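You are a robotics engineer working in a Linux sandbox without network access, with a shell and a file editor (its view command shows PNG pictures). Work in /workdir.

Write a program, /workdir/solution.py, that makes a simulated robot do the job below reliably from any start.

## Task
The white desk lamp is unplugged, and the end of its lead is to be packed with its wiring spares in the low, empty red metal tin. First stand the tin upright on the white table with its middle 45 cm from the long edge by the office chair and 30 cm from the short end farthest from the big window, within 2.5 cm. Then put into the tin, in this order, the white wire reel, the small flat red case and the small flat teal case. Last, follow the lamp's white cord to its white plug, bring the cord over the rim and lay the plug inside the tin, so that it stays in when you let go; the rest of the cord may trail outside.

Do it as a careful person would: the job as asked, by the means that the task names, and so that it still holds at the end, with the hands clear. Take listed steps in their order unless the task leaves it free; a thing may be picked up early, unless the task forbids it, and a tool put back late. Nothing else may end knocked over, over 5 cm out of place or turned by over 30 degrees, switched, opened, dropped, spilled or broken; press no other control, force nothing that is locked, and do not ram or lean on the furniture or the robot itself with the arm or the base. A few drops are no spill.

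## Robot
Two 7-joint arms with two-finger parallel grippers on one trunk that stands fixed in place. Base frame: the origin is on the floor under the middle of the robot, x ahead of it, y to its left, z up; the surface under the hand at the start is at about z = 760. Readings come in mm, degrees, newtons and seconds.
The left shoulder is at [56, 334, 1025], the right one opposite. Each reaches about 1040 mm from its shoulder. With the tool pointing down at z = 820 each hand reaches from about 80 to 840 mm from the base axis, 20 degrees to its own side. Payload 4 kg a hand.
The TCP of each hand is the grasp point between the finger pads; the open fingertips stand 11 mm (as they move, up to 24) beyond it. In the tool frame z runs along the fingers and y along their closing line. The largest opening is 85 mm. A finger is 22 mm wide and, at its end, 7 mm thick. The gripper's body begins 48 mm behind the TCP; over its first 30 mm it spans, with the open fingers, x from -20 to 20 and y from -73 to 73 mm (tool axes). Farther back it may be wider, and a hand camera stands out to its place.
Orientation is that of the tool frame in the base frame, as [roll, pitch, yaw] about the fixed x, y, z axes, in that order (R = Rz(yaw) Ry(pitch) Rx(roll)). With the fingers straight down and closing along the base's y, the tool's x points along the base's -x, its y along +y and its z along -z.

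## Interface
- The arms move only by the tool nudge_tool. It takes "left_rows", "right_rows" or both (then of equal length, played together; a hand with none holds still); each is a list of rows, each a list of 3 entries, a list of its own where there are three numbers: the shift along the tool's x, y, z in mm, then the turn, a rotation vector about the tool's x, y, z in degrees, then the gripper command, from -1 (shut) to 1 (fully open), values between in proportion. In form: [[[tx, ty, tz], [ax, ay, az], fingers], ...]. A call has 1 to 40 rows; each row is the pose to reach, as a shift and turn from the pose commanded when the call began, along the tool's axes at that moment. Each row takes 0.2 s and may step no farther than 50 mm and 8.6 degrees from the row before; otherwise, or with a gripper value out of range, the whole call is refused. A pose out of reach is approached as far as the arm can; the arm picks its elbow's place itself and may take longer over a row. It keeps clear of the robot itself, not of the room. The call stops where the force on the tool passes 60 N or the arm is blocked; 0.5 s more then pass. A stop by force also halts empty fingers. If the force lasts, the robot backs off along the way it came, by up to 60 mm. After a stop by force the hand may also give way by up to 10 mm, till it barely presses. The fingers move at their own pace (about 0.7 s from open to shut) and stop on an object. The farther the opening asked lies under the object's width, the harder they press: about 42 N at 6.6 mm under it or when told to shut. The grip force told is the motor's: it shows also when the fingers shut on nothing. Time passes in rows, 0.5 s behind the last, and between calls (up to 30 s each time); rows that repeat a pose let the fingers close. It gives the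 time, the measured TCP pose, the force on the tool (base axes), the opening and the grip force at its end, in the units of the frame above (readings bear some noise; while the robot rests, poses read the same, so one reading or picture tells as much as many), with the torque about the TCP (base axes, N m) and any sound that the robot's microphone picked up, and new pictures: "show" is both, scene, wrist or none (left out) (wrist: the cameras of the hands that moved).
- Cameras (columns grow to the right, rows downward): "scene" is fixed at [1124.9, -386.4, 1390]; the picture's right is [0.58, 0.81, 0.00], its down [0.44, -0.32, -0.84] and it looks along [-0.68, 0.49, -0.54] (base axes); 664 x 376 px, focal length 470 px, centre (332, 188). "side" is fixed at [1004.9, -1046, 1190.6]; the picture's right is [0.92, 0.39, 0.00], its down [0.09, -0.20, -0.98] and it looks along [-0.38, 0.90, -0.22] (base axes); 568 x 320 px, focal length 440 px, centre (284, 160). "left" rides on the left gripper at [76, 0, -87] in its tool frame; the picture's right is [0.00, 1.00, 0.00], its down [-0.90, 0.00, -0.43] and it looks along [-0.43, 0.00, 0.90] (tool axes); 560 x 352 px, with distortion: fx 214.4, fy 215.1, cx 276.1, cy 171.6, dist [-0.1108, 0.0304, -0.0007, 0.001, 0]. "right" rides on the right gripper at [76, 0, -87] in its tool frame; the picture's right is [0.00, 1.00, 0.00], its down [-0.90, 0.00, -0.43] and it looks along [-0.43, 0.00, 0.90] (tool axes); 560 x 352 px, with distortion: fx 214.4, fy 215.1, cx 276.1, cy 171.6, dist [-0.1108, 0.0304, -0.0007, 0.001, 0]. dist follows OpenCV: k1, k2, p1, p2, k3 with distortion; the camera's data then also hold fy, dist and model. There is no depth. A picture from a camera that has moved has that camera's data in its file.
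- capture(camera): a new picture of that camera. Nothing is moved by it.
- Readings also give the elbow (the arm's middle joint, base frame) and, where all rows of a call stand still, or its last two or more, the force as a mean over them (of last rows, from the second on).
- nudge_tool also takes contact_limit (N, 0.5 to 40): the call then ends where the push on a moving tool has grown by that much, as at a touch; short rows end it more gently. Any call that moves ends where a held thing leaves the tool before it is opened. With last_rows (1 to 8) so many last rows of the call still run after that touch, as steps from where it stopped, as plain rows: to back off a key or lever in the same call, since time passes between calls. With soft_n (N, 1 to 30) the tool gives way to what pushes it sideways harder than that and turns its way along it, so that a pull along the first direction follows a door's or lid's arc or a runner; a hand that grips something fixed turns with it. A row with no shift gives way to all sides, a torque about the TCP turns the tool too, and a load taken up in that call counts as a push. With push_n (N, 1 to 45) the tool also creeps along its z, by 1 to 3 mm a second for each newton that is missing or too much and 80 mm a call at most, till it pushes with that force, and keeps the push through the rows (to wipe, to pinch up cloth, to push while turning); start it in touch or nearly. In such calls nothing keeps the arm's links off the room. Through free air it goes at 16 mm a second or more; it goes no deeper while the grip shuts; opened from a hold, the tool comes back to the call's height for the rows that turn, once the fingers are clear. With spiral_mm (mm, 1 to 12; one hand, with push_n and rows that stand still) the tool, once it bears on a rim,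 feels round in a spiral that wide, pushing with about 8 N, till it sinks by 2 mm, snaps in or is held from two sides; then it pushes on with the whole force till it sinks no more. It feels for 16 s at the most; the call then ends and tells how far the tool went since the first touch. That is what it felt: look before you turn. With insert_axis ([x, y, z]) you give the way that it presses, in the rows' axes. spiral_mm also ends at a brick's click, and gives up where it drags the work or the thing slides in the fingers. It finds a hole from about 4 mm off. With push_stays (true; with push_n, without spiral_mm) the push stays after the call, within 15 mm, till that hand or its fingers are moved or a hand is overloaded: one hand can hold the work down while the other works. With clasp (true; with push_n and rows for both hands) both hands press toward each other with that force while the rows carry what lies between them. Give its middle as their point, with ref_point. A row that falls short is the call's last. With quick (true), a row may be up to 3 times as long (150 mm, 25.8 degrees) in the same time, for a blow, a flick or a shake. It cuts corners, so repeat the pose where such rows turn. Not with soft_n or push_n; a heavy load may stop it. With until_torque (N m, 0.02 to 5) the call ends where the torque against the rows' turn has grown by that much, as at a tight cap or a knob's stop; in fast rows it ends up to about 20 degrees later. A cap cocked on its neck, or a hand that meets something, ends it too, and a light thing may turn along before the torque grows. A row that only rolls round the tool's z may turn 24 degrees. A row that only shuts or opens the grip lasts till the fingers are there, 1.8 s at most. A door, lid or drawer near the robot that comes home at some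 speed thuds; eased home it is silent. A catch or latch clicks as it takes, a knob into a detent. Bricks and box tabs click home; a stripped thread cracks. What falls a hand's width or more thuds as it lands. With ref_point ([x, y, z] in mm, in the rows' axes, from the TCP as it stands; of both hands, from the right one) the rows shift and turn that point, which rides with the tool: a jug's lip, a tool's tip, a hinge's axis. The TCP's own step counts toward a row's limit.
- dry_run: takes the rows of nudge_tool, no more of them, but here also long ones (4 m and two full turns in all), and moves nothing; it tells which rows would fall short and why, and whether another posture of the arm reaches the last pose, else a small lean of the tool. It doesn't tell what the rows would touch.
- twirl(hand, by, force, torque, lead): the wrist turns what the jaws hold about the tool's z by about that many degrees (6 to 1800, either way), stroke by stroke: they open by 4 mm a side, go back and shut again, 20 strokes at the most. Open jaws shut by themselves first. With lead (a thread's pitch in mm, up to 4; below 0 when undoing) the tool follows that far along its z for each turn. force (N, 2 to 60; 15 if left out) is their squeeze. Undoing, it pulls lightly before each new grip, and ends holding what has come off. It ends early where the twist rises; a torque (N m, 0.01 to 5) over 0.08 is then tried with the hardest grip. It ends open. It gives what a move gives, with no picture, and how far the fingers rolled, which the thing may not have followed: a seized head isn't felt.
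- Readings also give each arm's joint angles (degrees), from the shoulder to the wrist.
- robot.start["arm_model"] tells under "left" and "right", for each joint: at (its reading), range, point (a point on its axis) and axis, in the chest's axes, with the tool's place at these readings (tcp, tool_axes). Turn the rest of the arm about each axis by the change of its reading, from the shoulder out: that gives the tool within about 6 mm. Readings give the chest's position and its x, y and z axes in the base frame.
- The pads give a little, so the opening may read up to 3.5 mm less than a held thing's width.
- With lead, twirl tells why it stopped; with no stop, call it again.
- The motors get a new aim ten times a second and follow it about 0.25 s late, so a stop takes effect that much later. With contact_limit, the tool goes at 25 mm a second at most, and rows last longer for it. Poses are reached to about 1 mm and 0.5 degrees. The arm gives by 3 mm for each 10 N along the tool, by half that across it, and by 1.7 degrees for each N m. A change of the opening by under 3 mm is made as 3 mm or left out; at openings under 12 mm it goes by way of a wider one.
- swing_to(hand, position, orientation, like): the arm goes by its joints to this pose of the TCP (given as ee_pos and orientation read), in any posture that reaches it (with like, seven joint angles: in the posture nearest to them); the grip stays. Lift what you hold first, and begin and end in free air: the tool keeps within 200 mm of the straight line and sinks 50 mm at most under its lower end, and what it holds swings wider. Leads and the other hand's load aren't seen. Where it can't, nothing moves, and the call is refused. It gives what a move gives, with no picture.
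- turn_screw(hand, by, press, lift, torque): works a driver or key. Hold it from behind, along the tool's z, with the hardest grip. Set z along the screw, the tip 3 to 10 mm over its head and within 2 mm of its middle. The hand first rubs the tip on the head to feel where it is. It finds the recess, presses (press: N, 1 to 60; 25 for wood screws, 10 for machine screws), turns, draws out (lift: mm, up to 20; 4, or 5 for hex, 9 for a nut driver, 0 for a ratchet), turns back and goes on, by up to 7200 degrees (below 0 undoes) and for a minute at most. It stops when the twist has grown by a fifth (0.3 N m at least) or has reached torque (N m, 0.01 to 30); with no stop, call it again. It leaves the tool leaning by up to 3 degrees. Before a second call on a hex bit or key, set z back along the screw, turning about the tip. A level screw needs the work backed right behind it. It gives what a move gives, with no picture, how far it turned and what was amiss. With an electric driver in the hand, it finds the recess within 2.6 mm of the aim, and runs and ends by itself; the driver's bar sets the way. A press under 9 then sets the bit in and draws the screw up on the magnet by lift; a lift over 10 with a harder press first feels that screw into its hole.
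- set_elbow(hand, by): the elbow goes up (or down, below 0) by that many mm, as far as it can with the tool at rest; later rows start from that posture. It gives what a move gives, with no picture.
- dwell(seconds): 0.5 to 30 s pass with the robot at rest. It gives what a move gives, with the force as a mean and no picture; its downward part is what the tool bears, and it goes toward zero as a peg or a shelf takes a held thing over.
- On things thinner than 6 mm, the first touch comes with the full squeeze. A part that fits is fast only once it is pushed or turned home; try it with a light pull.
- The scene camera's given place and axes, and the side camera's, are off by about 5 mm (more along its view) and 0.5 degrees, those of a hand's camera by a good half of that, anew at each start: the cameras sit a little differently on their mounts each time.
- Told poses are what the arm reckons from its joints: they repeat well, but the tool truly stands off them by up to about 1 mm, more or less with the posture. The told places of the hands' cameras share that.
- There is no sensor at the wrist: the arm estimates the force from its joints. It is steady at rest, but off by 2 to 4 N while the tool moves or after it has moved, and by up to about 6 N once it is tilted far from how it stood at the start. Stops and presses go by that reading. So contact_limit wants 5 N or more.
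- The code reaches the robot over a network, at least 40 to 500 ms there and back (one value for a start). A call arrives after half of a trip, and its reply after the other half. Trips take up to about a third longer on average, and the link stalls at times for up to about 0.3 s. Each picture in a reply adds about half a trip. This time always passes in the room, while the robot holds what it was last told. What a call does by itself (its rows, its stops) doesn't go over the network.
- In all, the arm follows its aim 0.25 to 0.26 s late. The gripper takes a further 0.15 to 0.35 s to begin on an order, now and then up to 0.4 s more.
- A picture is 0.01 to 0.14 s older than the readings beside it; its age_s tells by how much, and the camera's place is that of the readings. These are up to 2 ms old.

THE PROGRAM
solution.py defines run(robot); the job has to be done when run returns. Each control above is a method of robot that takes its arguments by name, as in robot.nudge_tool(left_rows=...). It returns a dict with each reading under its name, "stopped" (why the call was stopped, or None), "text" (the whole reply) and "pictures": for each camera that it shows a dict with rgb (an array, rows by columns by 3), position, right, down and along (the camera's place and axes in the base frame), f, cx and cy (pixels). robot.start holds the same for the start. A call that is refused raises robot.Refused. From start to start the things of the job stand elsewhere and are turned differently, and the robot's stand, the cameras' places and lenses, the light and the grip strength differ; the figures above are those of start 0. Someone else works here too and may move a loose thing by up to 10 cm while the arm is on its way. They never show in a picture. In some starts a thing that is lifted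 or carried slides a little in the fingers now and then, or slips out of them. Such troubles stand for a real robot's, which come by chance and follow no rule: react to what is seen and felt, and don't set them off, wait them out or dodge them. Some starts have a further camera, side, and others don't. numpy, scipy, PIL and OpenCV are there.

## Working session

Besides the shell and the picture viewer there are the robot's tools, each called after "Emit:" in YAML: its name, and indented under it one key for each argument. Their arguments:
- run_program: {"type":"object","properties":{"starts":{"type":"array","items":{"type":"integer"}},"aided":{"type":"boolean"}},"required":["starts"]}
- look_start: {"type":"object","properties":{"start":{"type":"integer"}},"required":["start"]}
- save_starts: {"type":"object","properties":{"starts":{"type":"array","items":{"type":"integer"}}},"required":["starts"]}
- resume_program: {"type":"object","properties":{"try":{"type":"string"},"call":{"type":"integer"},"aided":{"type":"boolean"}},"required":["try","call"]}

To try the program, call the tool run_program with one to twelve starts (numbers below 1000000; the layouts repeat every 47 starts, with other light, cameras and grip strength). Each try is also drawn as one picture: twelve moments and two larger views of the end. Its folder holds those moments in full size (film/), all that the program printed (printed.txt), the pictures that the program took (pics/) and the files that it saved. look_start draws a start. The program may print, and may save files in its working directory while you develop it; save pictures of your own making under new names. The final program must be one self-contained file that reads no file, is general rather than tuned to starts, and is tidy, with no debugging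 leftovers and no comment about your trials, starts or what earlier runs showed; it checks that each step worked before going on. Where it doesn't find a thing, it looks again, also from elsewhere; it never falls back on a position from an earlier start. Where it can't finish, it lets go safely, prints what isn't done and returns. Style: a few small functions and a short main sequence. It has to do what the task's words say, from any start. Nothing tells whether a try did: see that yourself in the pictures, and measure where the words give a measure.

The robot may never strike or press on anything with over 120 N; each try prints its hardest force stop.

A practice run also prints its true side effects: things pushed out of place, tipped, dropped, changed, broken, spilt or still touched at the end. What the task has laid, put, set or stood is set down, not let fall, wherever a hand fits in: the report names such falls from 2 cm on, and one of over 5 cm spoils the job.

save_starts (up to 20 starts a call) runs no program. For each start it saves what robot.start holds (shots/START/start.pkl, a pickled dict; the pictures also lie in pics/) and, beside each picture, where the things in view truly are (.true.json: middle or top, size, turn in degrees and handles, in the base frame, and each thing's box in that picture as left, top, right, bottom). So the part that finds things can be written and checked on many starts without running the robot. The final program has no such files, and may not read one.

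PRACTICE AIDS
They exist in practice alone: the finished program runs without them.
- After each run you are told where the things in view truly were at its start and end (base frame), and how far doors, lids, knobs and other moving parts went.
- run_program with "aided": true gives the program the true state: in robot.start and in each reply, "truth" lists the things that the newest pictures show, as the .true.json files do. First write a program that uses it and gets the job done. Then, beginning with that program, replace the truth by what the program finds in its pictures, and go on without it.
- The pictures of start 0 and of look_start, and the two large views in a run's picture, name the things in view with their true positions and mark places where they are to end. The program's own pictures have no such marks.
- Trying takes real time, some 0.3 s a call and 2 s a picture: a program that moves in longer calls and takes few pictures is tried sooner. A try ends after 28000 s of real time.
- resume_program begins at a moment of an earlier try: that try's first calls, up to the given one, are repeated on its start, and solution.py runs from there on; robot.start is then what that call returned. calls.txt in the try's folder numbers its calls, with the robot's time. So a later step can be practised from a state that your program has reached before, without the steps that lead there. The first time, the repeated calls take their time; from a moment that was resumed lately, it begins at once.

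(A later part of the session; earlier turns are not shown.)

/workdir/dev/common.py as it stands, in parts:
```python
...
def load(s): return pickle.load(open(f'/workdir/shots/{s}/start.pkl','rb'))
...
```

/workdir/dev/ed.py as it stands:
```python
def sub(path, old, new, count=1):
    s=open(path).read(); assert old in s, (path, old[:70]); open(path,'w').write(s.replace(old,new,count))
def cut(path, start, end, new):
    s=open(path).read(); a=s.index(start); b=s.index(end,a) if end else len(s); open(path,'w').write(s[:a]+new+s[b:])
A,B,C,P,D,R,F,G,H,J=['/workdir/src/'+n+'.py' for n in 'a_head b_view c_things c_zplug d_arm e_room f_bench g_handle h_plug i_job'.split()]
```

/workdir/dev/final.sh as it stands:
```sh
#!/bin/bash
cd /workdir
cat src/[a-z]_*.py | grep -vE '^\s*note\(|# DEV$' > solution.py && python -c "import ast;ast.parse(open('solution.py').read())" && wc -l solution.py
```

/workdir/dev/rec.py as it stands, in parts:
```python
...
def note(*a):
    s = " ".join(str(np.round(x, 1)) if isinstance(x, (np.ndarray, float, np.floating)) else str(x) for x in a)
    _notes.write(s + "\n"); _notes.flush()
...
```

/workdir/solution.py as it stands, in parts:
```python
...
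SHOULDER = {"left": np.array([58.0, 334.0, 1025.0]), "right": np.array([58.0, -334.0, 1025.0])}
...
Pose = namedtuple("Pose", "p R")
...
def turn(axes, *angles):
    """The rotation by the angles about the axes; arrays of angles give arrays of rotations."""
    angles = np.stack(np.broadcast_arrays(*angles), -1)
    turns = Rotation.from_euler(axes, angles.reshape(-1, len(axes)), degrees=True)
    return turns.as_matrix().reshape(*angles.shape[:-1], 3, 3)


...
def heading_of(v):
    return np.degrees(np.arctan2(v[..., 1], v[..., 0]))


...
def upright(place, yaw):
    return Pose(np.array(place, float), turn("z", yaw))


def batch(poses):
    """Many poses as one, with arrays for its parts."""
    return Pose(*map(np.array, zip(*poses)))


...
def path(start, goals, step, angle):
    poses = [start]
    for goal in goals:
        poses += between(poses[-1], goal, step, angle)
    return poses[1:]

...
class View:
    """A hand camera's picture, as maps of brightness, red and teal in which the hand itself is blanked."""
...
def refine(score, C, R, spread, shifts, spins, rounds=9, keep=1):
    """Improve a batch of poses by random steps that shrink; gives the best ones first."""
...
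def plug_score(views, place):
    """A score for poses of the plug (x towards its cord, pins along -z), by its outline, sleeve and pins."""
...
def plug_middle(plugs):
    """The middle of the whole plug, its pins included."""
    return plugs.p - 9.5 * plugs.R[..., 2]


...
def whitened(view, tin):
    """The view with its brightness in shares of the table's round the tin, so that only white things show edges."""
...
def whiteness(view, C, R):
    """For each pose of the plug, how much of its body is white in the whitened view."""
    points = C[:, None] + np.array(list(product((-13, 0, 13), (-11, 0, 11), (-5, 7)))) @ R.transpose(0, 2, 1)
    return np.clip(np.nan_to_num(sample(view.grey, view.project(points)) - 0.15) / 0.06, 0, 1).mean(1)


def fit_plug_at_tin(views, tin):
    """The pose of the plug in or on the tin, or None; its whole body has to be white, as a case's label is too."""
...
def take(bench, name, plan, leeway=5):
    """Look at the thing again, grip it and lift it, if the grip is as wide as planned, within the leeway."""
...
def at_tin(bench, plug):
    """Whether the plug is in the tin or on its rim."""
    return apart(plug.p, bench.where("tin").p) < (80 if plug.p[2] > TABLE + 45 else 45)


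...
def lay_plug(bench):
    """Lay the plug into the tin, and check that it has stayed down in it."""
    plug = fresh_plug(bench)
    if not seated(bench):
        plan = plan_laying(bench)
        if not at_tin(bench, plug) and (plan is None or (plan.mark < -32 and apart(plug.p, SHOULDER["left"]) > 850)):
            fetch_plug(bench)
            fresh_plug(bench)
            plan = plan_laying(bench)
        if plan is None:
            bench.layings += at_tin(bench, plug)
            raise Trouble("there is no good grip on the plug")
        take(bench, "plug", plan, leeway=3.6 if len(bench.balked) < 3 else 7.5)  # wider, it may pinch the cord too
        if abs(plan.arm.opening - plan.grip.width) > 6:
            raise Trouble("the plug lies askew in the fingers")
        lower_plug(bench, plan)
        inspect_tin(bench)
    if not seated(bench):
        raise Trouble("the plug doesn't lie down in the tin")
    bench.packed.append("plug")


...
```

View /workdir/tmp/b.png

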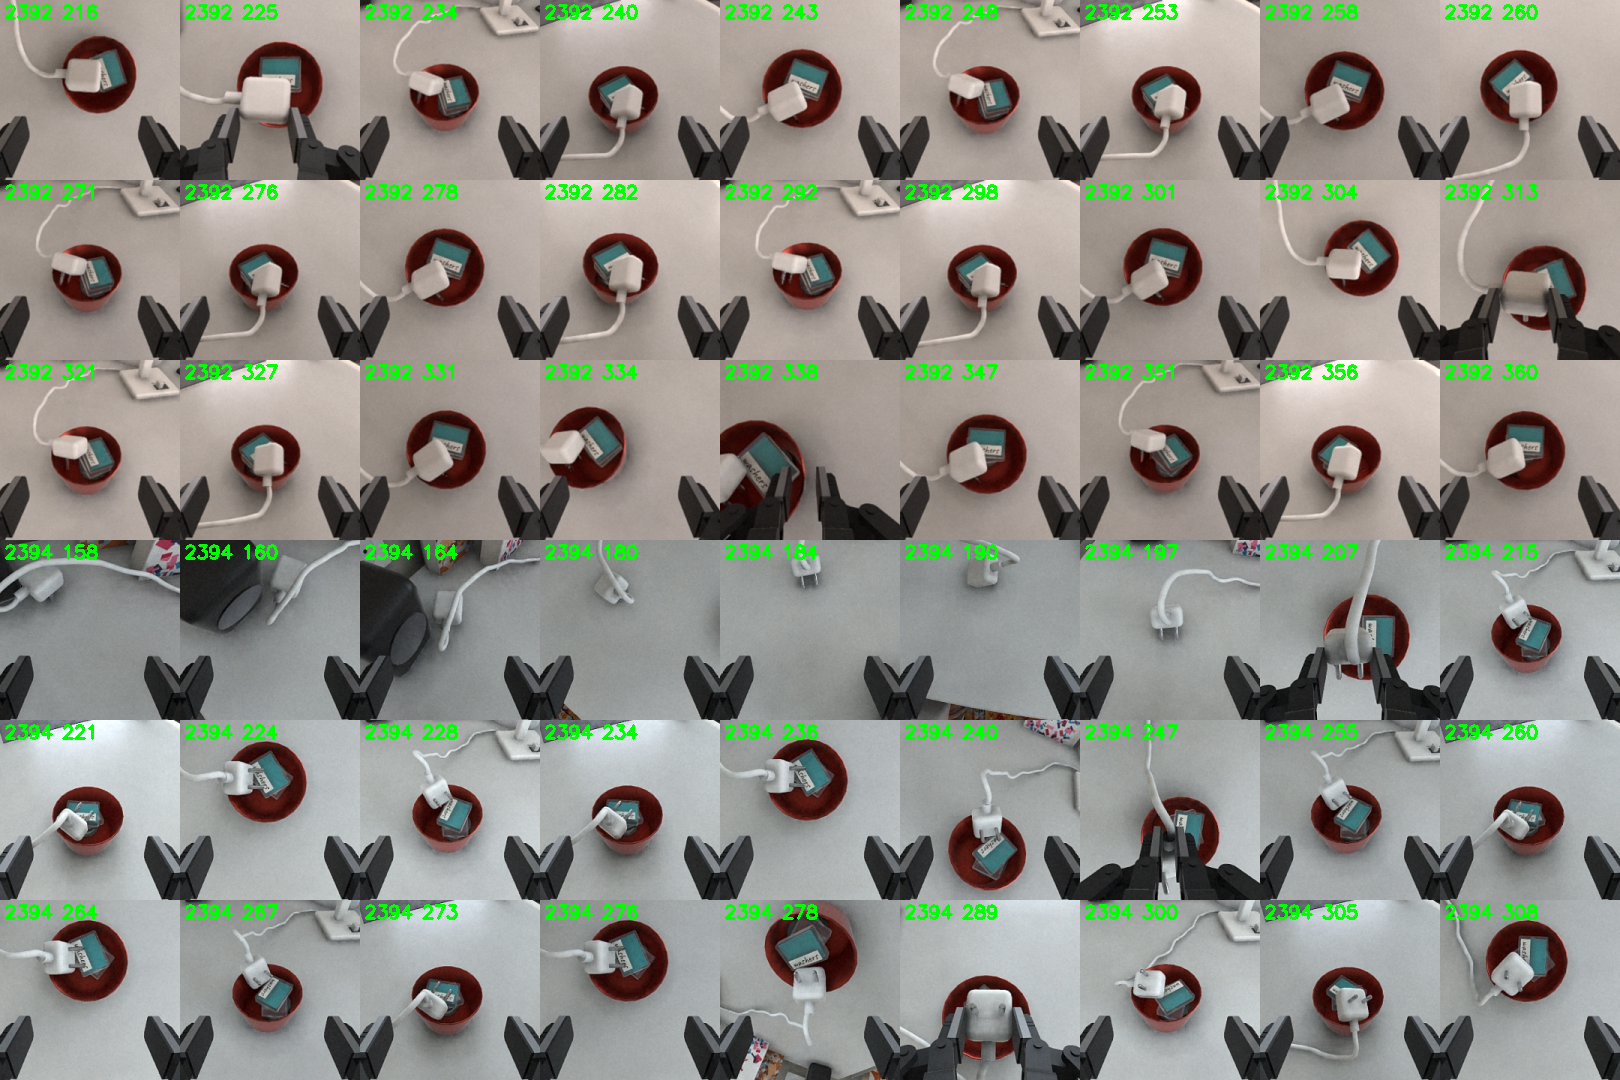

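View /workdir/tmp/a.png

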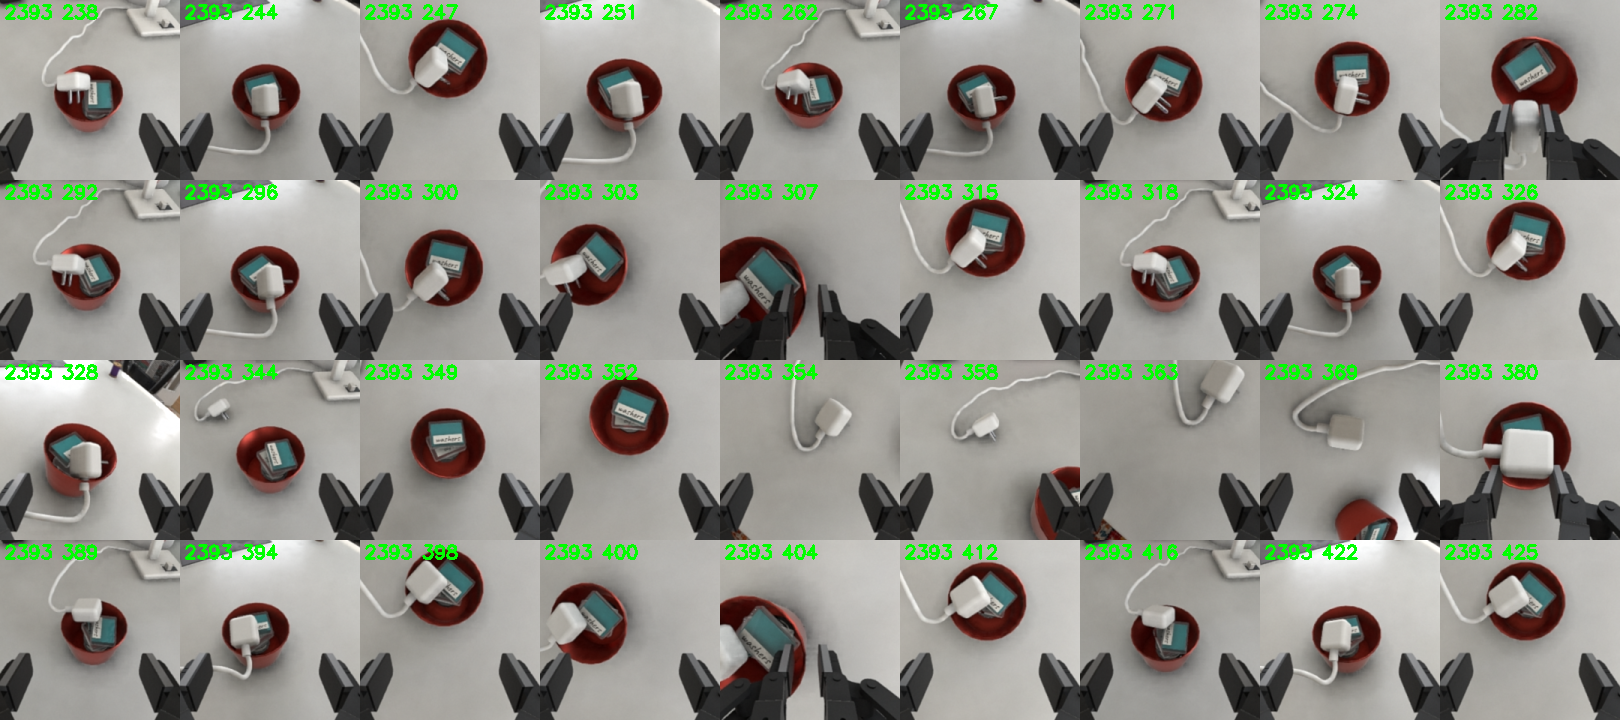

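```bash
cd /workdir; python - <<'E'
import glob,re,collections
by=collections.defaultdict(list)
for d in sorted(glob.glob('runs/*_start*')):
    m=re.match(r'runs/(\d+)_start(\d+)',d); r,s=int(m[1]),int(m[2])
    if r<44: continue
    try: t=open(d+'/printed.txt').read()
    except: continue
    n=t.count("doesn't lie down"); g=len(re.findall(r'Trouble.*grip on the plug',t))
    by[s%47].append(f'{r}:{s}:{n}/{g}')
for L in (32,36,37,38,39,40,41,42,43,44,45,46): print(L,' '.join(by[L]))
E
grep -n "^def plug_middle" -A5 solution.py; grep -n "^def cord_strain" -A22 solution.py; grep -n "^PINCHES" -B3 -A8 solution.py; grep -n "^GAP\|^STACK" solution.py; grep -n "def lead" -A8 solution.py
```

```text
32 55:784:3/1 61:2382:2/0 62:2382:0/0 63:831:1/1 63:878:3/2 63:925:0/0 64:2429:2/0
36 53:36:0/0 64:2386:0/0
37 53:37:0/0 56:789:0/0 64:2387:0/0
38 53:38:0/0 64:2388:0/0
39 53:39:1/2 56:791:1/2 64:2389:1/1
40 53:40:0/0 64:2390:0/0
41 53:41:0/0 64:2391:0/3
42 53:42:0/0 64:2392:2/2
43 53:43:1/0 56:795:2/2 64:2393:2/3
44 53:44:2/1 55:796:0/0 64:2394:2/0
45 53:45:2/0 55:797:0/0 64:2395:1/2
46 53:46:1/0 55:798:2/1 63:845:1/2 63:892:0/0 64:2396:0/1
376:def plug_middle(plugs):
377-    """The middle of the whole plug, its pins included."""
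378-    return plugs.p - 9.5 * plugs.R[..., 2]
379-
380-
381-def plug_foot(C, R):
1122:def cord_strain(bench, plug, targets):
1123-    """By how many degrees the plug at the targets is turned against its springy cord, which swings about the lamp.
1124-
1125-    Curling a hook in the cord past half a turn counts for more: it shortens the cord, which then tugs at the lamp."""
1126-    root = bench.spot(*CORD_ROOT)
1127-    at_ease = turn("z", heading_of(targets.p - root) - heading_of(plug.p - root)) @ plug.R
1128-    away, aside, _ = (turn("z", -heading_of(targets.p - root)) @ targets.R)[..., 0].T
1129-    curl = np.maximum(hook(bench, plug) * aside, 0) * np.clip(4 * away + 1, 0, 1)
1130-    return angle_between(Pose(None, at_ease), targets) + 150 * curl
1131-
1132-
1133-def plug_skin():
1134-    """Points spread evenly over the plug's body, its sleeve and its pins."""
1135-    around = np.random.default_rng(0).uniform(-1, 1, (6000, 3)) * (PLUG_HALF + 1)
1136-    core = np.clip(around, -PLUG_CORE, PLUG_CORE)
1137-    body = (core + PLUG_BEVEL * unit(around - core))[np.abs(plug_distance(upright((0, 0, 0), 0), around)) < 1]
1138-    sleeve = [circle(4.4 if x < 35 else 2.3, x, 16)[:, [2, 0, 1]] + 2.5 * UP for x in range(21, 44, 2)]
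1139-    pins = [circle(2, z, 4)[:, :3] + [0, y, 0] for y in (-9.5, 9.5) for z in range(-31, -12, 3)]
1140-    return np.concatenate([body, *sleeve, *pins])
1141-
1142-
1143-# A way to hold the plug: the point between the pads, the closing lines, the width, how askew the jaws may come.
1144-Pinch = namedtuple("Pinch", "middle lines width askews cost")
1142-
1143-# A way to hold the plug: the point between the pads, the closing lines, the width, how askew the jaws may come.
1144-Pinch = namedtuple("Pinch", "middle lines width askews cost")
1145:PINCHES = [Pinch((0, 0, 0), turn("z", [0, 180]), 35.4, range(-32, 33, 8), 0),  # by its sides
1146-           Pinch((0, 0, 0), turn("z", [90, 270]), 39.6, range(-24, 25, 8), 6),  # by its ends
1147-           Pinch((0, 0, 0), turn("x", [90, 270]), 24, range(-24, 25, 12), 4),  # by its faces
1148-           Pinch((35, 0, 2.5), turn("x", range(0, 360, 20)), 8.8, [0], 0)]  # by its sleeve
1149-TIPS = np.array(list(product((-15, -10, -5, 0, 5, 10, 15), [0], (-8, -4, 0, 4, 9))), float)
1150-
1151-
1152-def under_pads(points, margin):
1153-    """For each place of the fingertips, which of the points (tool axes) the pads sweep over as they shut."""
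1259:STACK = {"reel": (4, 14), "red case": (24, 14.5), "teal case": (38, 17)}
1260:GAP = -22.0  # the middle of the gap that the stack leaves for the plug
782:    def lead(self, plugs):
783-        """How much cord it takes from the lamp to the plug's sleeve."""
784-        return np.linalg.norm(plugs.p + 45 * plugs.R[..., 0] - self.spot(*CORD_ROOT), axis=-1)
785-
786-    def blocks(self, but=()):
787-        fixed = [Block(compose(self.table, upright(middle, yaw)), np.array(half), rounding)
788-                 for middle, half, yaw, rounding in [*FURNISHING.values()] + [TURNED_HEAD] * self.tugged]
789-        return fixed + [block_of(name, pose) for name, pose in (self.lost | self.things).items() if name not in but]
790-
--
793:        def lead(poses):
794-            tethered = arm.holds("plug") or (arm.holds("tin") and self.layings)
795-            return self.lead(compose(poses, arm.load.pose)) if tethered else 0
796-
797-        def cost(way):
798-            poses = batch(path(start, way, 30, 10))
799-            gaps, below = clearance(poses, balls, blocks)
800-            pull = np.maximum(lead(poses) - max(lead(start), lead(goal)) - 10, 0)
801-            squeeze = np.maximum(30 - np.minimum(gaps, below + 10), 0) ** 2 / 30
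```

```bash
cd /workdir; grep -n "^def fit_plug_at_tin" -A30 solution.py; grep -n "^def tin_frame" -A8 solution.py; grep -n "^class View" -A22 solution.py; grep -n "^def plug_score" -A40 solution.py; grep -n "def " dev/common.py; cat runs/064_start2394/pics/308_left.json | head -c 600
```

```text
446:def fit_plug_at_tin(views, tin):
447-    """The pose of the plug in or on the tin, or None; its whole body has to be white, as a case's label is too."""
448-    def bonus(C, R):
449-        return np.mean([whiteness(view, C, R) for view in views], axis=0) - 1 + 0.1 * R[:, 2, 2]
450-
451-    views = [whitened(view, tin) for view in views]
452-    for places in ([(-22, 0, 52), (-10, 0, 70), (20, 0, 70)], circle(52, 66, 10)[:, :3]):
453-        pose, score = max((fit_plug(views, tin.p + tin.R @ place, bonus) for place in places), key=lambda fit: fit[1])
454-        if score > 1.1 and whiteness(views[-1], *batch([pose])) > 0.6:
455-            return pose
456-    return None
457-
458-
459-def plug_distance(plug, points):
460-    """Signed distance of points from the plug's body."""
461-    q = np.abs((points - plug.p) @ plug.R) - PLUG_CORE
462-    return np.linalg.norm(np.maximum(q, 0), axis=-1) - PLUG_BEVEL
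463-
464-
465-def cord_marks(view, points, along):
466-    """By how much a line that runs this way through the points is brighter than both its sides."""
467-    def brightness(aside):
468-        return np.mean([sample(view.maps["grey"], view.project(points + aside + on * along)) for on in (-3, 0, 3)], 0)
469-
470-    across = unit(np.cross(along, points - view.eye))
471-    left, right = (np.fmin(brightness(3.2 * side * across), brightness(4.6 * side * across)) for side in (-1, 1))
472-    return brightness(0) - np.maximum(left, right)
473-
474-
475-def cord_points(views, plug):
476-    """Points round the plug, 3 mm apart, that look like its cord in all the views."""
1014:def tin_frame(bench):
1015-    """The tin's place, with x towards the wall by which the spares are stacked."""
1016-    return upright(bench.where("tin").p, bench.left.bearing(bench.goal) - 35)
1017-
1018-
1019-def check_tin(bench):
1020-    """Look into the tin from above and note where it stands; gives the view."""
1021-    view = bench.look_at(bench.where("tin").p + 40 * UP, 80, 220)
1022-    bench.confirm(view, "tin", 45)
107:class View:
108-    """A hand camera's picture, as maps of brightness, red and teal in which the hand itself is blanked."""
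109-
110-    def __init__(self, picture, tool, opening, offset=np.zeros(3)):
111-        self.picture, self.tool = picture, tool
112-        self.eye = np.array(picture["position"]) + tool.R @ offset
113-        self.axes = np.array([picture["right"], picture["down"], picture["along"]])
114-        self.focal = np.array([picture["f"], picture.get("fy", picture["f"])])
115-        self.centre = np.array([picture["cx"], picture["cy"]])
116-        rgb = cv2.GaussianBlur(picture["rgb"].astype(np.float32), (0, 0), 0.7) + 8
117-        pale = rgb[(rgb.min(2) > 0.72 * rgb.max(2)) & (rgb.min(2) > 90) & (rgb.max(2) < 250)]
118-        tint = np.median(pale / pale.mean(1, keepdims=True), axis=0) if len(pale) else np.float32([1, 1, 1])
119-        red, green, blue = np.log(rgb / tint).transpose(2, 0, 1)
120-        self.hidden = self.hand_pixels(opening)
121-        self.grey = np.minimum(np.minimum(red, green), blue)
122-        self.maps = {"grey": self.grey,
123-                     "red": np.clip(red - np.maximum(green, blue) - np.abs(green - blue) / 2, 0, 0.7),
124-                     "teal": np.clip(np.minimum(green, blue) - red, 0, 0.5)}
125-        self.maps["pale"] = np.where(self.maps["red"] + self.maps["teal"] < 0.25, self.grey, np.float32(np.nan))
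126-        self.hide(self.hidden)
127-
128-    def hide(self, pixels):
129-        self.hidden = self.hidden | pixels
361:def plug_score(views, place):
362-    """A score for poses of the plug (x towards its cord, pins along -z), by its outline, sleeve and pins."""
363-    bodies = [cordless(view, place) for view in views]
364-
365-    def score(C, R, size):
366-        total = 0
367-        for view, body in zip(views, bodies):
368-            gap = 1.3 * view.millimetres(place) * max(1, size / 1.5)
369-            middles, reach, normals, shares = box_outline(C, R, view.eye)
370-            outline = (edge_marks(view, body, middles, reach, normals, gap, 5, 0.5) * shares).sum(1)
371-            total = total + outline + 0.22 * sleeve_marks(view, C, R, gap) + 0.4 * pin_marks(view, C, R, gap)
372-        return total / len(views)
373-    return score
374-
375-
376-def plug_middle(plugs):
377-    """The middle of the whole plug, its pins included."""
378-    return plugs.p - 9.5 * plugs.R[..., 2]
379-
380-
381-def plug_foot(C, R):
382-    """The height of the plug's lowest point over the table."""
383-    return (C[:, 2:] + R[:, 2] @ PLUG_BALLS[:, :3].T - PLUG_BALLS[:, 3]).min(1) - TABLE
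384-
385-
386-def resting(C, R):
387-    """A bonus for poses in which the plug can lie on the table, most likely on its pins."""
388-    foot = plug_foot(C, R)
389-    askew = 0.3 * np.minimum(np.abs(R[:, 2, 1]), 0.25) + 0.12 * (R[:, 2, 2] < -0.2) + np.maximum(-R[:, 2, 0] - 0.55, 0)
390-    return 0.08 - 0.03 * np.maximum(-foot - 2, 0) - 0.015 * np.maximum(foot - 2, 0) - askew
391-
392-
393-def fit_plug(views, place, bonus=resting):
394-    """The pose of the plug near the place, and how well it suits the pictures."""
395-    looks, random, on_table = plug_score(views, place), np.random.default_rng(0), bonus is resting
396-
397-    def score(C, R, size):
398-        return looks(C, R, size) + bonus(C, R)
399-
400-    angles = random.uniform(-1, 1, (8000, 3)) * [180, 50, 120]
401-    angles[:4000 * on_table, 2] = 0
2:def load(s): return pickle.load(open(f'/workdir/shots/{s}/start.pkl','rb'))
3:def truth(s):
8:def sheet(ims,cols,path):
16:def lab(im,t):
18:def project(c,P):
25:def ray(c,px):
34:def onz(c,px,z):
37:def rect(c,corner,z=760,u=(-100,1000),v=(-100,1100),s=2):
43:def tri(obs):
48:def corner_of(s):
52:def T2B(corner,p):
54:def drawbox(im,c,corner,b,col=(0,255,0),k=1):
60:def crop(c,P,half=40,size=400):
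{"position": [753.5, 127.1, 1014.9], "right": [-0.2848, -0.9586, -0.0059], "down": [-0.9586, 0.2848, -0.0042], "along": [0.0058, 0.0045, -1.0], "f": 214.4, "cx": 276.1, "cy": 171.6, "fy": 215.1, "dist": [-0.1108, 0.0304, -0.0007, 0.001, 0], "model": "radial", "age_s": 0.048}
```

```bash
cd /workdir; cat > dev/refit.py <<'E'
import sys,glob,json,cv2,numpy as np
sys.path.insert(0,'/workdir')
import solution as S
from multiprocessing import Pool
T={2386:(858,113,840,120,812),2387:(790,170,788,186,819),2389:(754,71,753,90,812),2392:(779,36,770,59,823),2393:(783,108,788,123,821),2394:(789,119,773,140,836),2396:(799,103,789,115,817),2429:(747,76,740,80,827)}
def view(p):
    j=json.load(open(p[:-4]+'.json')); j['rgb']=cv2.imread(p)[...,::-1].copy()
    r,d,a=(np.array(j[k]) for k in('right','down','along'))
    z=-0.43*d+0.903*a; x=-0.903*d-0.43*a
    R=np.array([x,r,z]).T
    return S.View(j,S.Pose(np.array(j['position'])-R@S.CAMERA,R),85)
def go(s):
    ps=sorted(glob.glob(f'/workdir/runs/064_start{s}/pics/*_left.png'),key=lambda p:int(p.split('/')[-1].split('_')[0]))[-3:]
    t=T[s]; b=S.heading_of(np.array(t[:2])-S.SHOULDER['left'][:2])-35
    tin=S.upright((t[0],t[1],760.),b)
    pl=S.fit_plug_at_tin([view(p) for p in ps],tin)
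    return s,np.round(S.plug_middle(pl)),t[2:],'body',np.round((pl.p-tin.p)@tin.R),'x',np.round(tin.R.T@pl.R[:,0],2),'z',np.round(tin.R.T@pl.R[:,2],2)
with Pool(4) as P:
    for r in P.map(go,list(T)): print(*r)
E
time python dev/refit.py; nproc
```

```text
2386 [841. 118. 812.] (840, 120, 812) body [-17. -10.  61.] x [0.72 0.67 0.19] z [-0.23 -0.02  0.97]
2387 [786. 188. 816.] (788, 186, 819) body [-25.  11.  52.] x [0.05 0.93 0.36] z [-0.89  0.21 -0.41]
2389 [754.  87. 817.] (753, 90, 812) body [-16.  10.  66.] x [-0.84  0.47 -0.28] z [-0.3   0.04  0.95]
2392 [774.  59. 824.] (770, 59, 823) body [-21.  13.  72.] x [-0.8   0.55 -0.24] z [0.08 0.5  0.86]
2393 [787. 123. 824.] (788, 123, 821) body [-8. 18. 72.] x [-0.9   0.38 -0.2 ] z [0.05 0.54 0.84]
2394 [774. 139. 837.] (773, 140, 836) body [-22.   4.  69.] x [-0.95  0.18 -0.26] z [ 0.31  0.37 -0.88]
2396 [788. 114. 815.] (789, 115, 817) body [-20.  -3.  63.] x [0.83 0.27 0.49] z [-0.47 -0.12  0.87]
2429 [741.  80. 827.] (740, 80, 827) body [-4. -7. 75.] x [ 0.91  0.41 -0.09] z [ 0.28 -0.45  0.84]
2
real	0m8.650s
user	0m15.842s
sys	0m0.554s
```

```bash
cd /workdir; sed -n 393,445p solution.py; grep -n "^def refine" -A24 solution.py; grep -n "^def pin_marks" -A18 solution.py
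```

```text
def fit_plug(views, place, bonus=resting):
    """The pose of the plug near the place, and how well it suits the pictures."""
    looks, random, on_table = plug_score(views, place), np.random.default_rng(0), bonus is resting

    def score(C, R, size):
        return looks(C, R, size) + bonus(C, R)

    angles = random.uniform(-1, 1, (8000, 3)) * [180, 50, 120]
    angles[:4000 * on_table, 2] = 0
    R = Rotation.from_euler("ZYX", angles, degrees=True).as_matrix()
    C = place + 8 * random.normal(size=(8000, 3))
    C[:, 2] -= on_table * plug_foot(C, R)
    best = np.argsort(-score(C, R, 4.5))[:200]
    C, R, _ = refine(score, C[best], R[best], 4, np.eye(3), np.eye(3), 10, 12)
    C, R = np.repeat(C[:8], 8, 0), (R[:8, None] @ Rotation.create_group("D4").as_matrix()).reshape(-1, 3, 3)
    C, R, scores = refine(score, C, R, 2, np.eye(3), np.eye(3), 12, 24)
    return Pose(C[0], R[0]), scores[0]


def spot_plug(views, places, count):
    """The likeliest plugs round the given places on the table, as (pose, score), the best one first."""
    C = np.repeat(places + 28 * UP, 4, axis=0)
    R = np.tile([turn("z", yaw) for yaw in (0, 22, 45, 67)], (len(places), 1, 1))
    found = []
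    for view in views:
        middles, reach, normals, shares = box_outline(C, R, view.eye)
        marks = edge_marks(view, cordless(view, places.mean(0)), middles, reach, normals, 5.0, 3, 0.25)
        scores = (np.sqrt(marks) * shares).sum(1)
        for _ in range(count):
            place = C[scores.argmax()]
            scores = np.where(np.linalg.norm(C - place, axis=1) < 35, -1, scores)
            showing = [other for other in views if np.isfinite(sample(other.maps["grey"], other.project(place)))]
            if showing and all(apart(place, pose.p) > 20 for pose, _ in found):
                found.append(fit_plug(showing, place))
    return sorted(found, key=lambda plug: -plug[1])


def whitened(view, tin):
    """The view with its brightness in shares of the table's round the tin, so that only white things show edges."""
    level = np.nanmedian(sample(view.maps["grey"], view.project(tin.p + circle(75, 0, 40)[:, :3])))
    view = copy(view)
    view.grey = np.float32(0.3 * np.clip(np.exp(view.grey - level), 0.2, 1.3))
    view.maps = {"grey": view.grey}
    view.hide(view.hidden)
    return view


def whiteness(view, C, R):
    """For each pose of the plug, how much of its body is white in the whitened view."""
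    points = C[:, None] + np.array(list(product((-13, 0, 13), (-11, 0, 11), (-5, 7)))) @ R.transpose(0, 2, 1)
    return np.clip(np.nan_to_num(sample(view.grey, view.project(points)) - 0.15) / 0.06, 0, 1).mean(1)


191:def refine(score, C, R, spread, shifts, spins, rounds=9, keep=1):
192-    """Improve a batch of poses by random steps that shrink; gives the best ones first."""
193-    random = np.random.default_rng(0)
194-    for size in np.geomspace(spread, 0.5, rounds):
195-        steps = size * random.random((len(C), 24, 1)) * (np.arange(24) > 0)[:, None]
196-        moves = steps * random.normal(size=(len(C), 24, len(shifts))) @ shifts
197-        twists = 0.05 * steps * random.normal(size=(len(C), 24, len(spins))) @ spins
198-        C = (C[:, None] + moves).reshape(-1, 3)
199-        R = Rotation.from_rotvec(twists.reshape(-1, 3)).as_matrix() @ np.repeat(R, 24, axis=0)
200-        scores = score(C, R, size).reshape(-1, 24)
201-        order = np.argsort(-scores.max(1))[:max(keep, int(0.7 * len(scores)))]
202-        best = order * 24 + scores.argmax(1)[order]
203-        C, R, scores = C[best], R[best], scores.ravel()[best]
204-    return C, R, scores
205-
206-
207-# ---------------------------------------------------------------- finding the tin, the reel and the cases
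208-
209-def circle(radius, height, count, sense=1.0):
210-    """Edge points and their outward normals, as rows of six."""
211-    angles = np.linspace(0, 2 * np.pi, count, endpoint=False)
212-    out = np.c_[np.cos(angles), np.sin(angles), 0 * angles]
213-    return np.c_[radius * out + height * UP, sense * out]
214-
215-
338:def pin_marks(view, C, R, gap):
339-    """How clearly the two pins show as thin lines, where the plug's body doesn't hide them."""
340-    points = np.array(list(product([0], (-9.5, 9.5), (-18, -23, -28))))
341-    eye = (view.eye - C)[:, None] @ R
342-    through = points + eye * (-PLUG_HALF[2] - points[:, 2:]) / np.maximum(eye[..., 2:], 1)
343-    shown = np.clip((np.abs(through) - PLUG_HALF)[..., :2].max(-1) / 3, 0, 1)
344-    middles = C[:, None] + points @ R.transpose(0, 2, 1)
345-    across = (3 + gap) * unit(np.cross(R[:, :, 2], C - view.eye))[:, None]
346-    left, middle, right = (sample(view.maps["grey"], view.project(middles + side * across)) for side in (-1, 0, 1))
347-    ridge = np.maximum(np.minimum(left, right) - middle, 0.5 * (middle - np.maximum(left, right)))
348-    return (np.nan_to_num(np.log1p(np.clip(ridge, 0, 0.2) / 0.03) - 0.4) * shown).mean(1)
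349-
350-
351-def sleeve_marks(view, C, R, gap):
352-    """How clearly the cord's sleeve shows: bright against the table, but also shaded in front of the plug."""
353-    sight, sleeve = unit(C - view.eye), R[:, :, 0]
354-    away, normals = (sleeve * sight).sum(1), unit(np.cross(sleeve, sight))[:, None] * [[1], [-1]]
355-    middles = (C + 28 * sleeve + 2.5 * R[:, :, 2])[:, None] + 4.4 * normals
356-    darker = np.where(away < -0.7, 0.7, -0.3)
```

```bash
cd /workdir; cat > dev/refit2.py <<'E'
import sys,glob,json,cv2,numpy as np
sys.path.insert(0,'/workdir')
import solution as S
from multiprocessing import Pool
T={2386:(858,113,840,120,812),2388:(746,73,730,83,812),2389:(754,71,753,90,812),2390:(786,107,778,126,807),2391:(824,143,818,159,809),2392:(779,36,770,59,823),2393:(783,108,788,123,821),2394:(789,119,773,140,836),2395:(799,111,787,129,812),2396:(799,103,789,115,817),2429:(747,76,740,80,827)}
def view(p):
    j=json.load(open(p[:-4]+'.json')); j['rgb']=cv2.imread(p)[...,::-1].copy()
    r,d,a=(np.array(j[k]) for k in('right','down','along'))
    z=-0.43*d+0.903*a; x=-0.903*d-0.43*a
    R=np.array([x,r,z]).T
    return S.View(j,S.Pose(np.array(j['position'])-R@S.CAMERA,R),85)
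def go(a):
    s,k=a
    ps=sorted(glob.glob(f'/workdir/runs/064_start{s}/pics/*_left.png'),key=lambda p:int(p.split('/')[-1].split('_')[0]))[-3:]
    t=T[s]; b=S.heading_of(np.array(t[:2])-S.SHOULDER['left'][:2])-35
    d=np.random.default_rng(k).normal(size=2)*1.5*(k>0)
    tin=S.upright((t[0]+d[0],t[1]+d[1],760.),b)
    vs=[view(p) for p in ps]
    pl=S.fit_plug_at_tin(vs,tin)
    w=[S.whitened(v,tin) for v in vs]; looks=S.plug_score(w,pl.p)
    def sc(C,R,size): return looks(C,R,size)+np.mean([S.whiteness(v,C,R) for v in w],axis=0)-1
    out=[]
    for f in (0,180):
        C,R,z=S.refine(sc,*S.batch([S.Pose(pl.p,pl.R@S.turn('x',f))]*6),1.5,np.eye(3),np.eye(3))
        out.append((round(float(z[0]),2),round(float(R[0,2,2]),2)))
    return s,np.round(S.plug_middle(pl)),t[2:],out
with Pool(2) as P:
    for r in P.map(go,[(s,0) for s in T]+[(2394,k) for k in range(1,7)]): print(*r)
E
time python dev/refit2.py
```

```text
2386 [841. 118. 812.] (840, 120, 812) [(1.94, 0.97), (1.82, -0.95)]
2388 [729.  81. 809.] (730, 83, 812) [(2.02, 0.98), (1.88, -0.96)]
2389 [754.  87. 817.] (753, 90, 812) [(1.73, 0.96), (1.57, -0.95)]
2390 [779. 128. 809.] (778, 126, 807) [(1.77, 0.97), (1.64, -0.95)]
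2391 [817. 156. 813.] (818, 159, 809) [(1.83, 0.93), (1.66, -0.88)]
2392 [774.  59. 824.] (770, 59, 823) [(1.47, 0.86), (1.25, -0.86)]
2393 [787. 123. 824.] (788, 123, 821) [(1.7, 0.84), (1.52, -0.85)]
2394 [774. 139. 837.] (773, 140, 836) [(2.03, -0.88), (1.79, 0.87)]
2395 [786. 129. 811.] (787, 129, 812) [(1.84, 0.89), (1.63, -0.89)]
2396 [788. 114. 815.] (789, 115, 817) [(1.99, 0.87), (1.8, -0.82)]
2429 [741.  80. 827.] (740, 80, 827) [(2.0, 0.84), (1.73, -0.84)]
2394 [774. 139. 838.] (773, 140, 836) [(2.03, -0.88), (1.79, 0.89)]
2394 [774. 139. 838.] (773, 140, 836) [(2.02, -0.87), (1.78, 0.88)]
2394 [774. 139. 837.] (773, 140, 836) [(2.01, -0.88), (1.78, 0.88)]
2394 [774. 139. 838.] (773, 140, 836) [(2.03, -0.87), (1.79, 0.88)]
2394 [774. 139. 838.] (773, 140, 836) [(2.03, -0.87), (1.79, 0.87)]
2394 [774. 139. 838.] (773, 140, 836) [(2.02, -0.88), (1.79, 0.89)]
real	0m18.995s
user	0m33.527s
sys	0m1.941s
```

```bash
cd /workdir/dev; python - <<'E'
from ed import *
import glob
for f in glob.glob('/workdir/src/*'):
    t=open(f).read()
    if "- 1 + 0.1 * R[:, 2, 2]" in t:
        sub(f,"- 1 + 0.1 * R[:, 2, 2]","- 1 + 0.03 * R[:, 2, 2]"); print('bonus',f)
    old='''        take(bench, "plug", plan, leeway=3.6 if len(bench.balked) < 3 else 7.5)  # wider, it may pinch the cord too
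'''
    new='''        choosy = not at_tin(bench, plug) and len(bench.balked) < 3  # a wide grip may have pinched the cord too
        take(bench, "plug", plan, leeway=3.6 if choosy else 7.5)
'''
    if old in t:
        sub(f,old,new); print('leeway',f)
E
cd /workdir; bash dev/final.sh; awk 'length>120' solution.py | wc -l; grep -c "note(\|DEV\|truth" solution.py; diff dev/bak/final_064.py solution.py; python dev/refit.py; cp solution.py dev/bak/final_065.py; cp -r src dev/bak/src_065
```

```text
bonus /workdir/src/c_zplug.py
leeway /workdir/src/i_job.py
1541 solution.py
0
0
449c449
<         return np.mean([whiteness(view, C, R) for view in views], axis=0) - 1 + 0.1 * R[:, 2, 2]
---
>         return np.mean([whiteness(view, C, R) for view in views], axis=0) - 1 + 0.03 * R[:, 2, 2]
1470c1470,1471
<         take(bench, "plug", plan, leeway=3.6 if len(bench.balked) < 3 else 7.5)  # wider, it may pinch the cord too
---
>         choosy = not at_tin(bench, plug) and len(bench.balked) < 3  # a wide grip may have pinched the cord too
>         take(bench, "plug", plan, leeway=3.6 if choosy else 7.5)
2386 [841. 119. 812.] (840, 120, 812) body [-17. -10.  61.] x [0.72 0.67 0.19] z [-0.19 -0.07  0.98]
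2387 [785. 188. 817.] (788, 186, 819) body [-25.  11.  53.] x [0.04 0.93 0.38] z [-0.88  0.21 -0.42]
2389 [755.  87. 817.] (753, 90, 812) body [-16.  10.  66.] x [-0.84  0.48 -0.24] z [-0.28 -0.01  0.96]
2392 [772.  60. 825.] (770, 59, 823) body [-21.  13.  72.] x [-0.81  0.55 -0.19] z [0.25 0.62 0.74]
2393 [787. 123. 824.] (788, 123, 821) body [-9. 18. 72.] x [-0.91  0.38 -0.19] z [0.05 0.54 0.84]
2394 [774. 139. 837.] (773, 140, 836) body [-22.   4.  69.] x [-0.95  0.17 -0.26] z [ 0.31  0.37 -0.88]
2396 [788. 114. 814.] (789, 115, 817) body [-20.  -3.  62.] x [0.82 0.28 0.5 ] z [-0.49 -0.12  0.87]
2429 [740.  80. 829.] (740, 80, 827) body [-4. -8. 77.] x [ 0.91  0.41 -0.1 ] z [ 0.32 -0.5   0.8 ]
```

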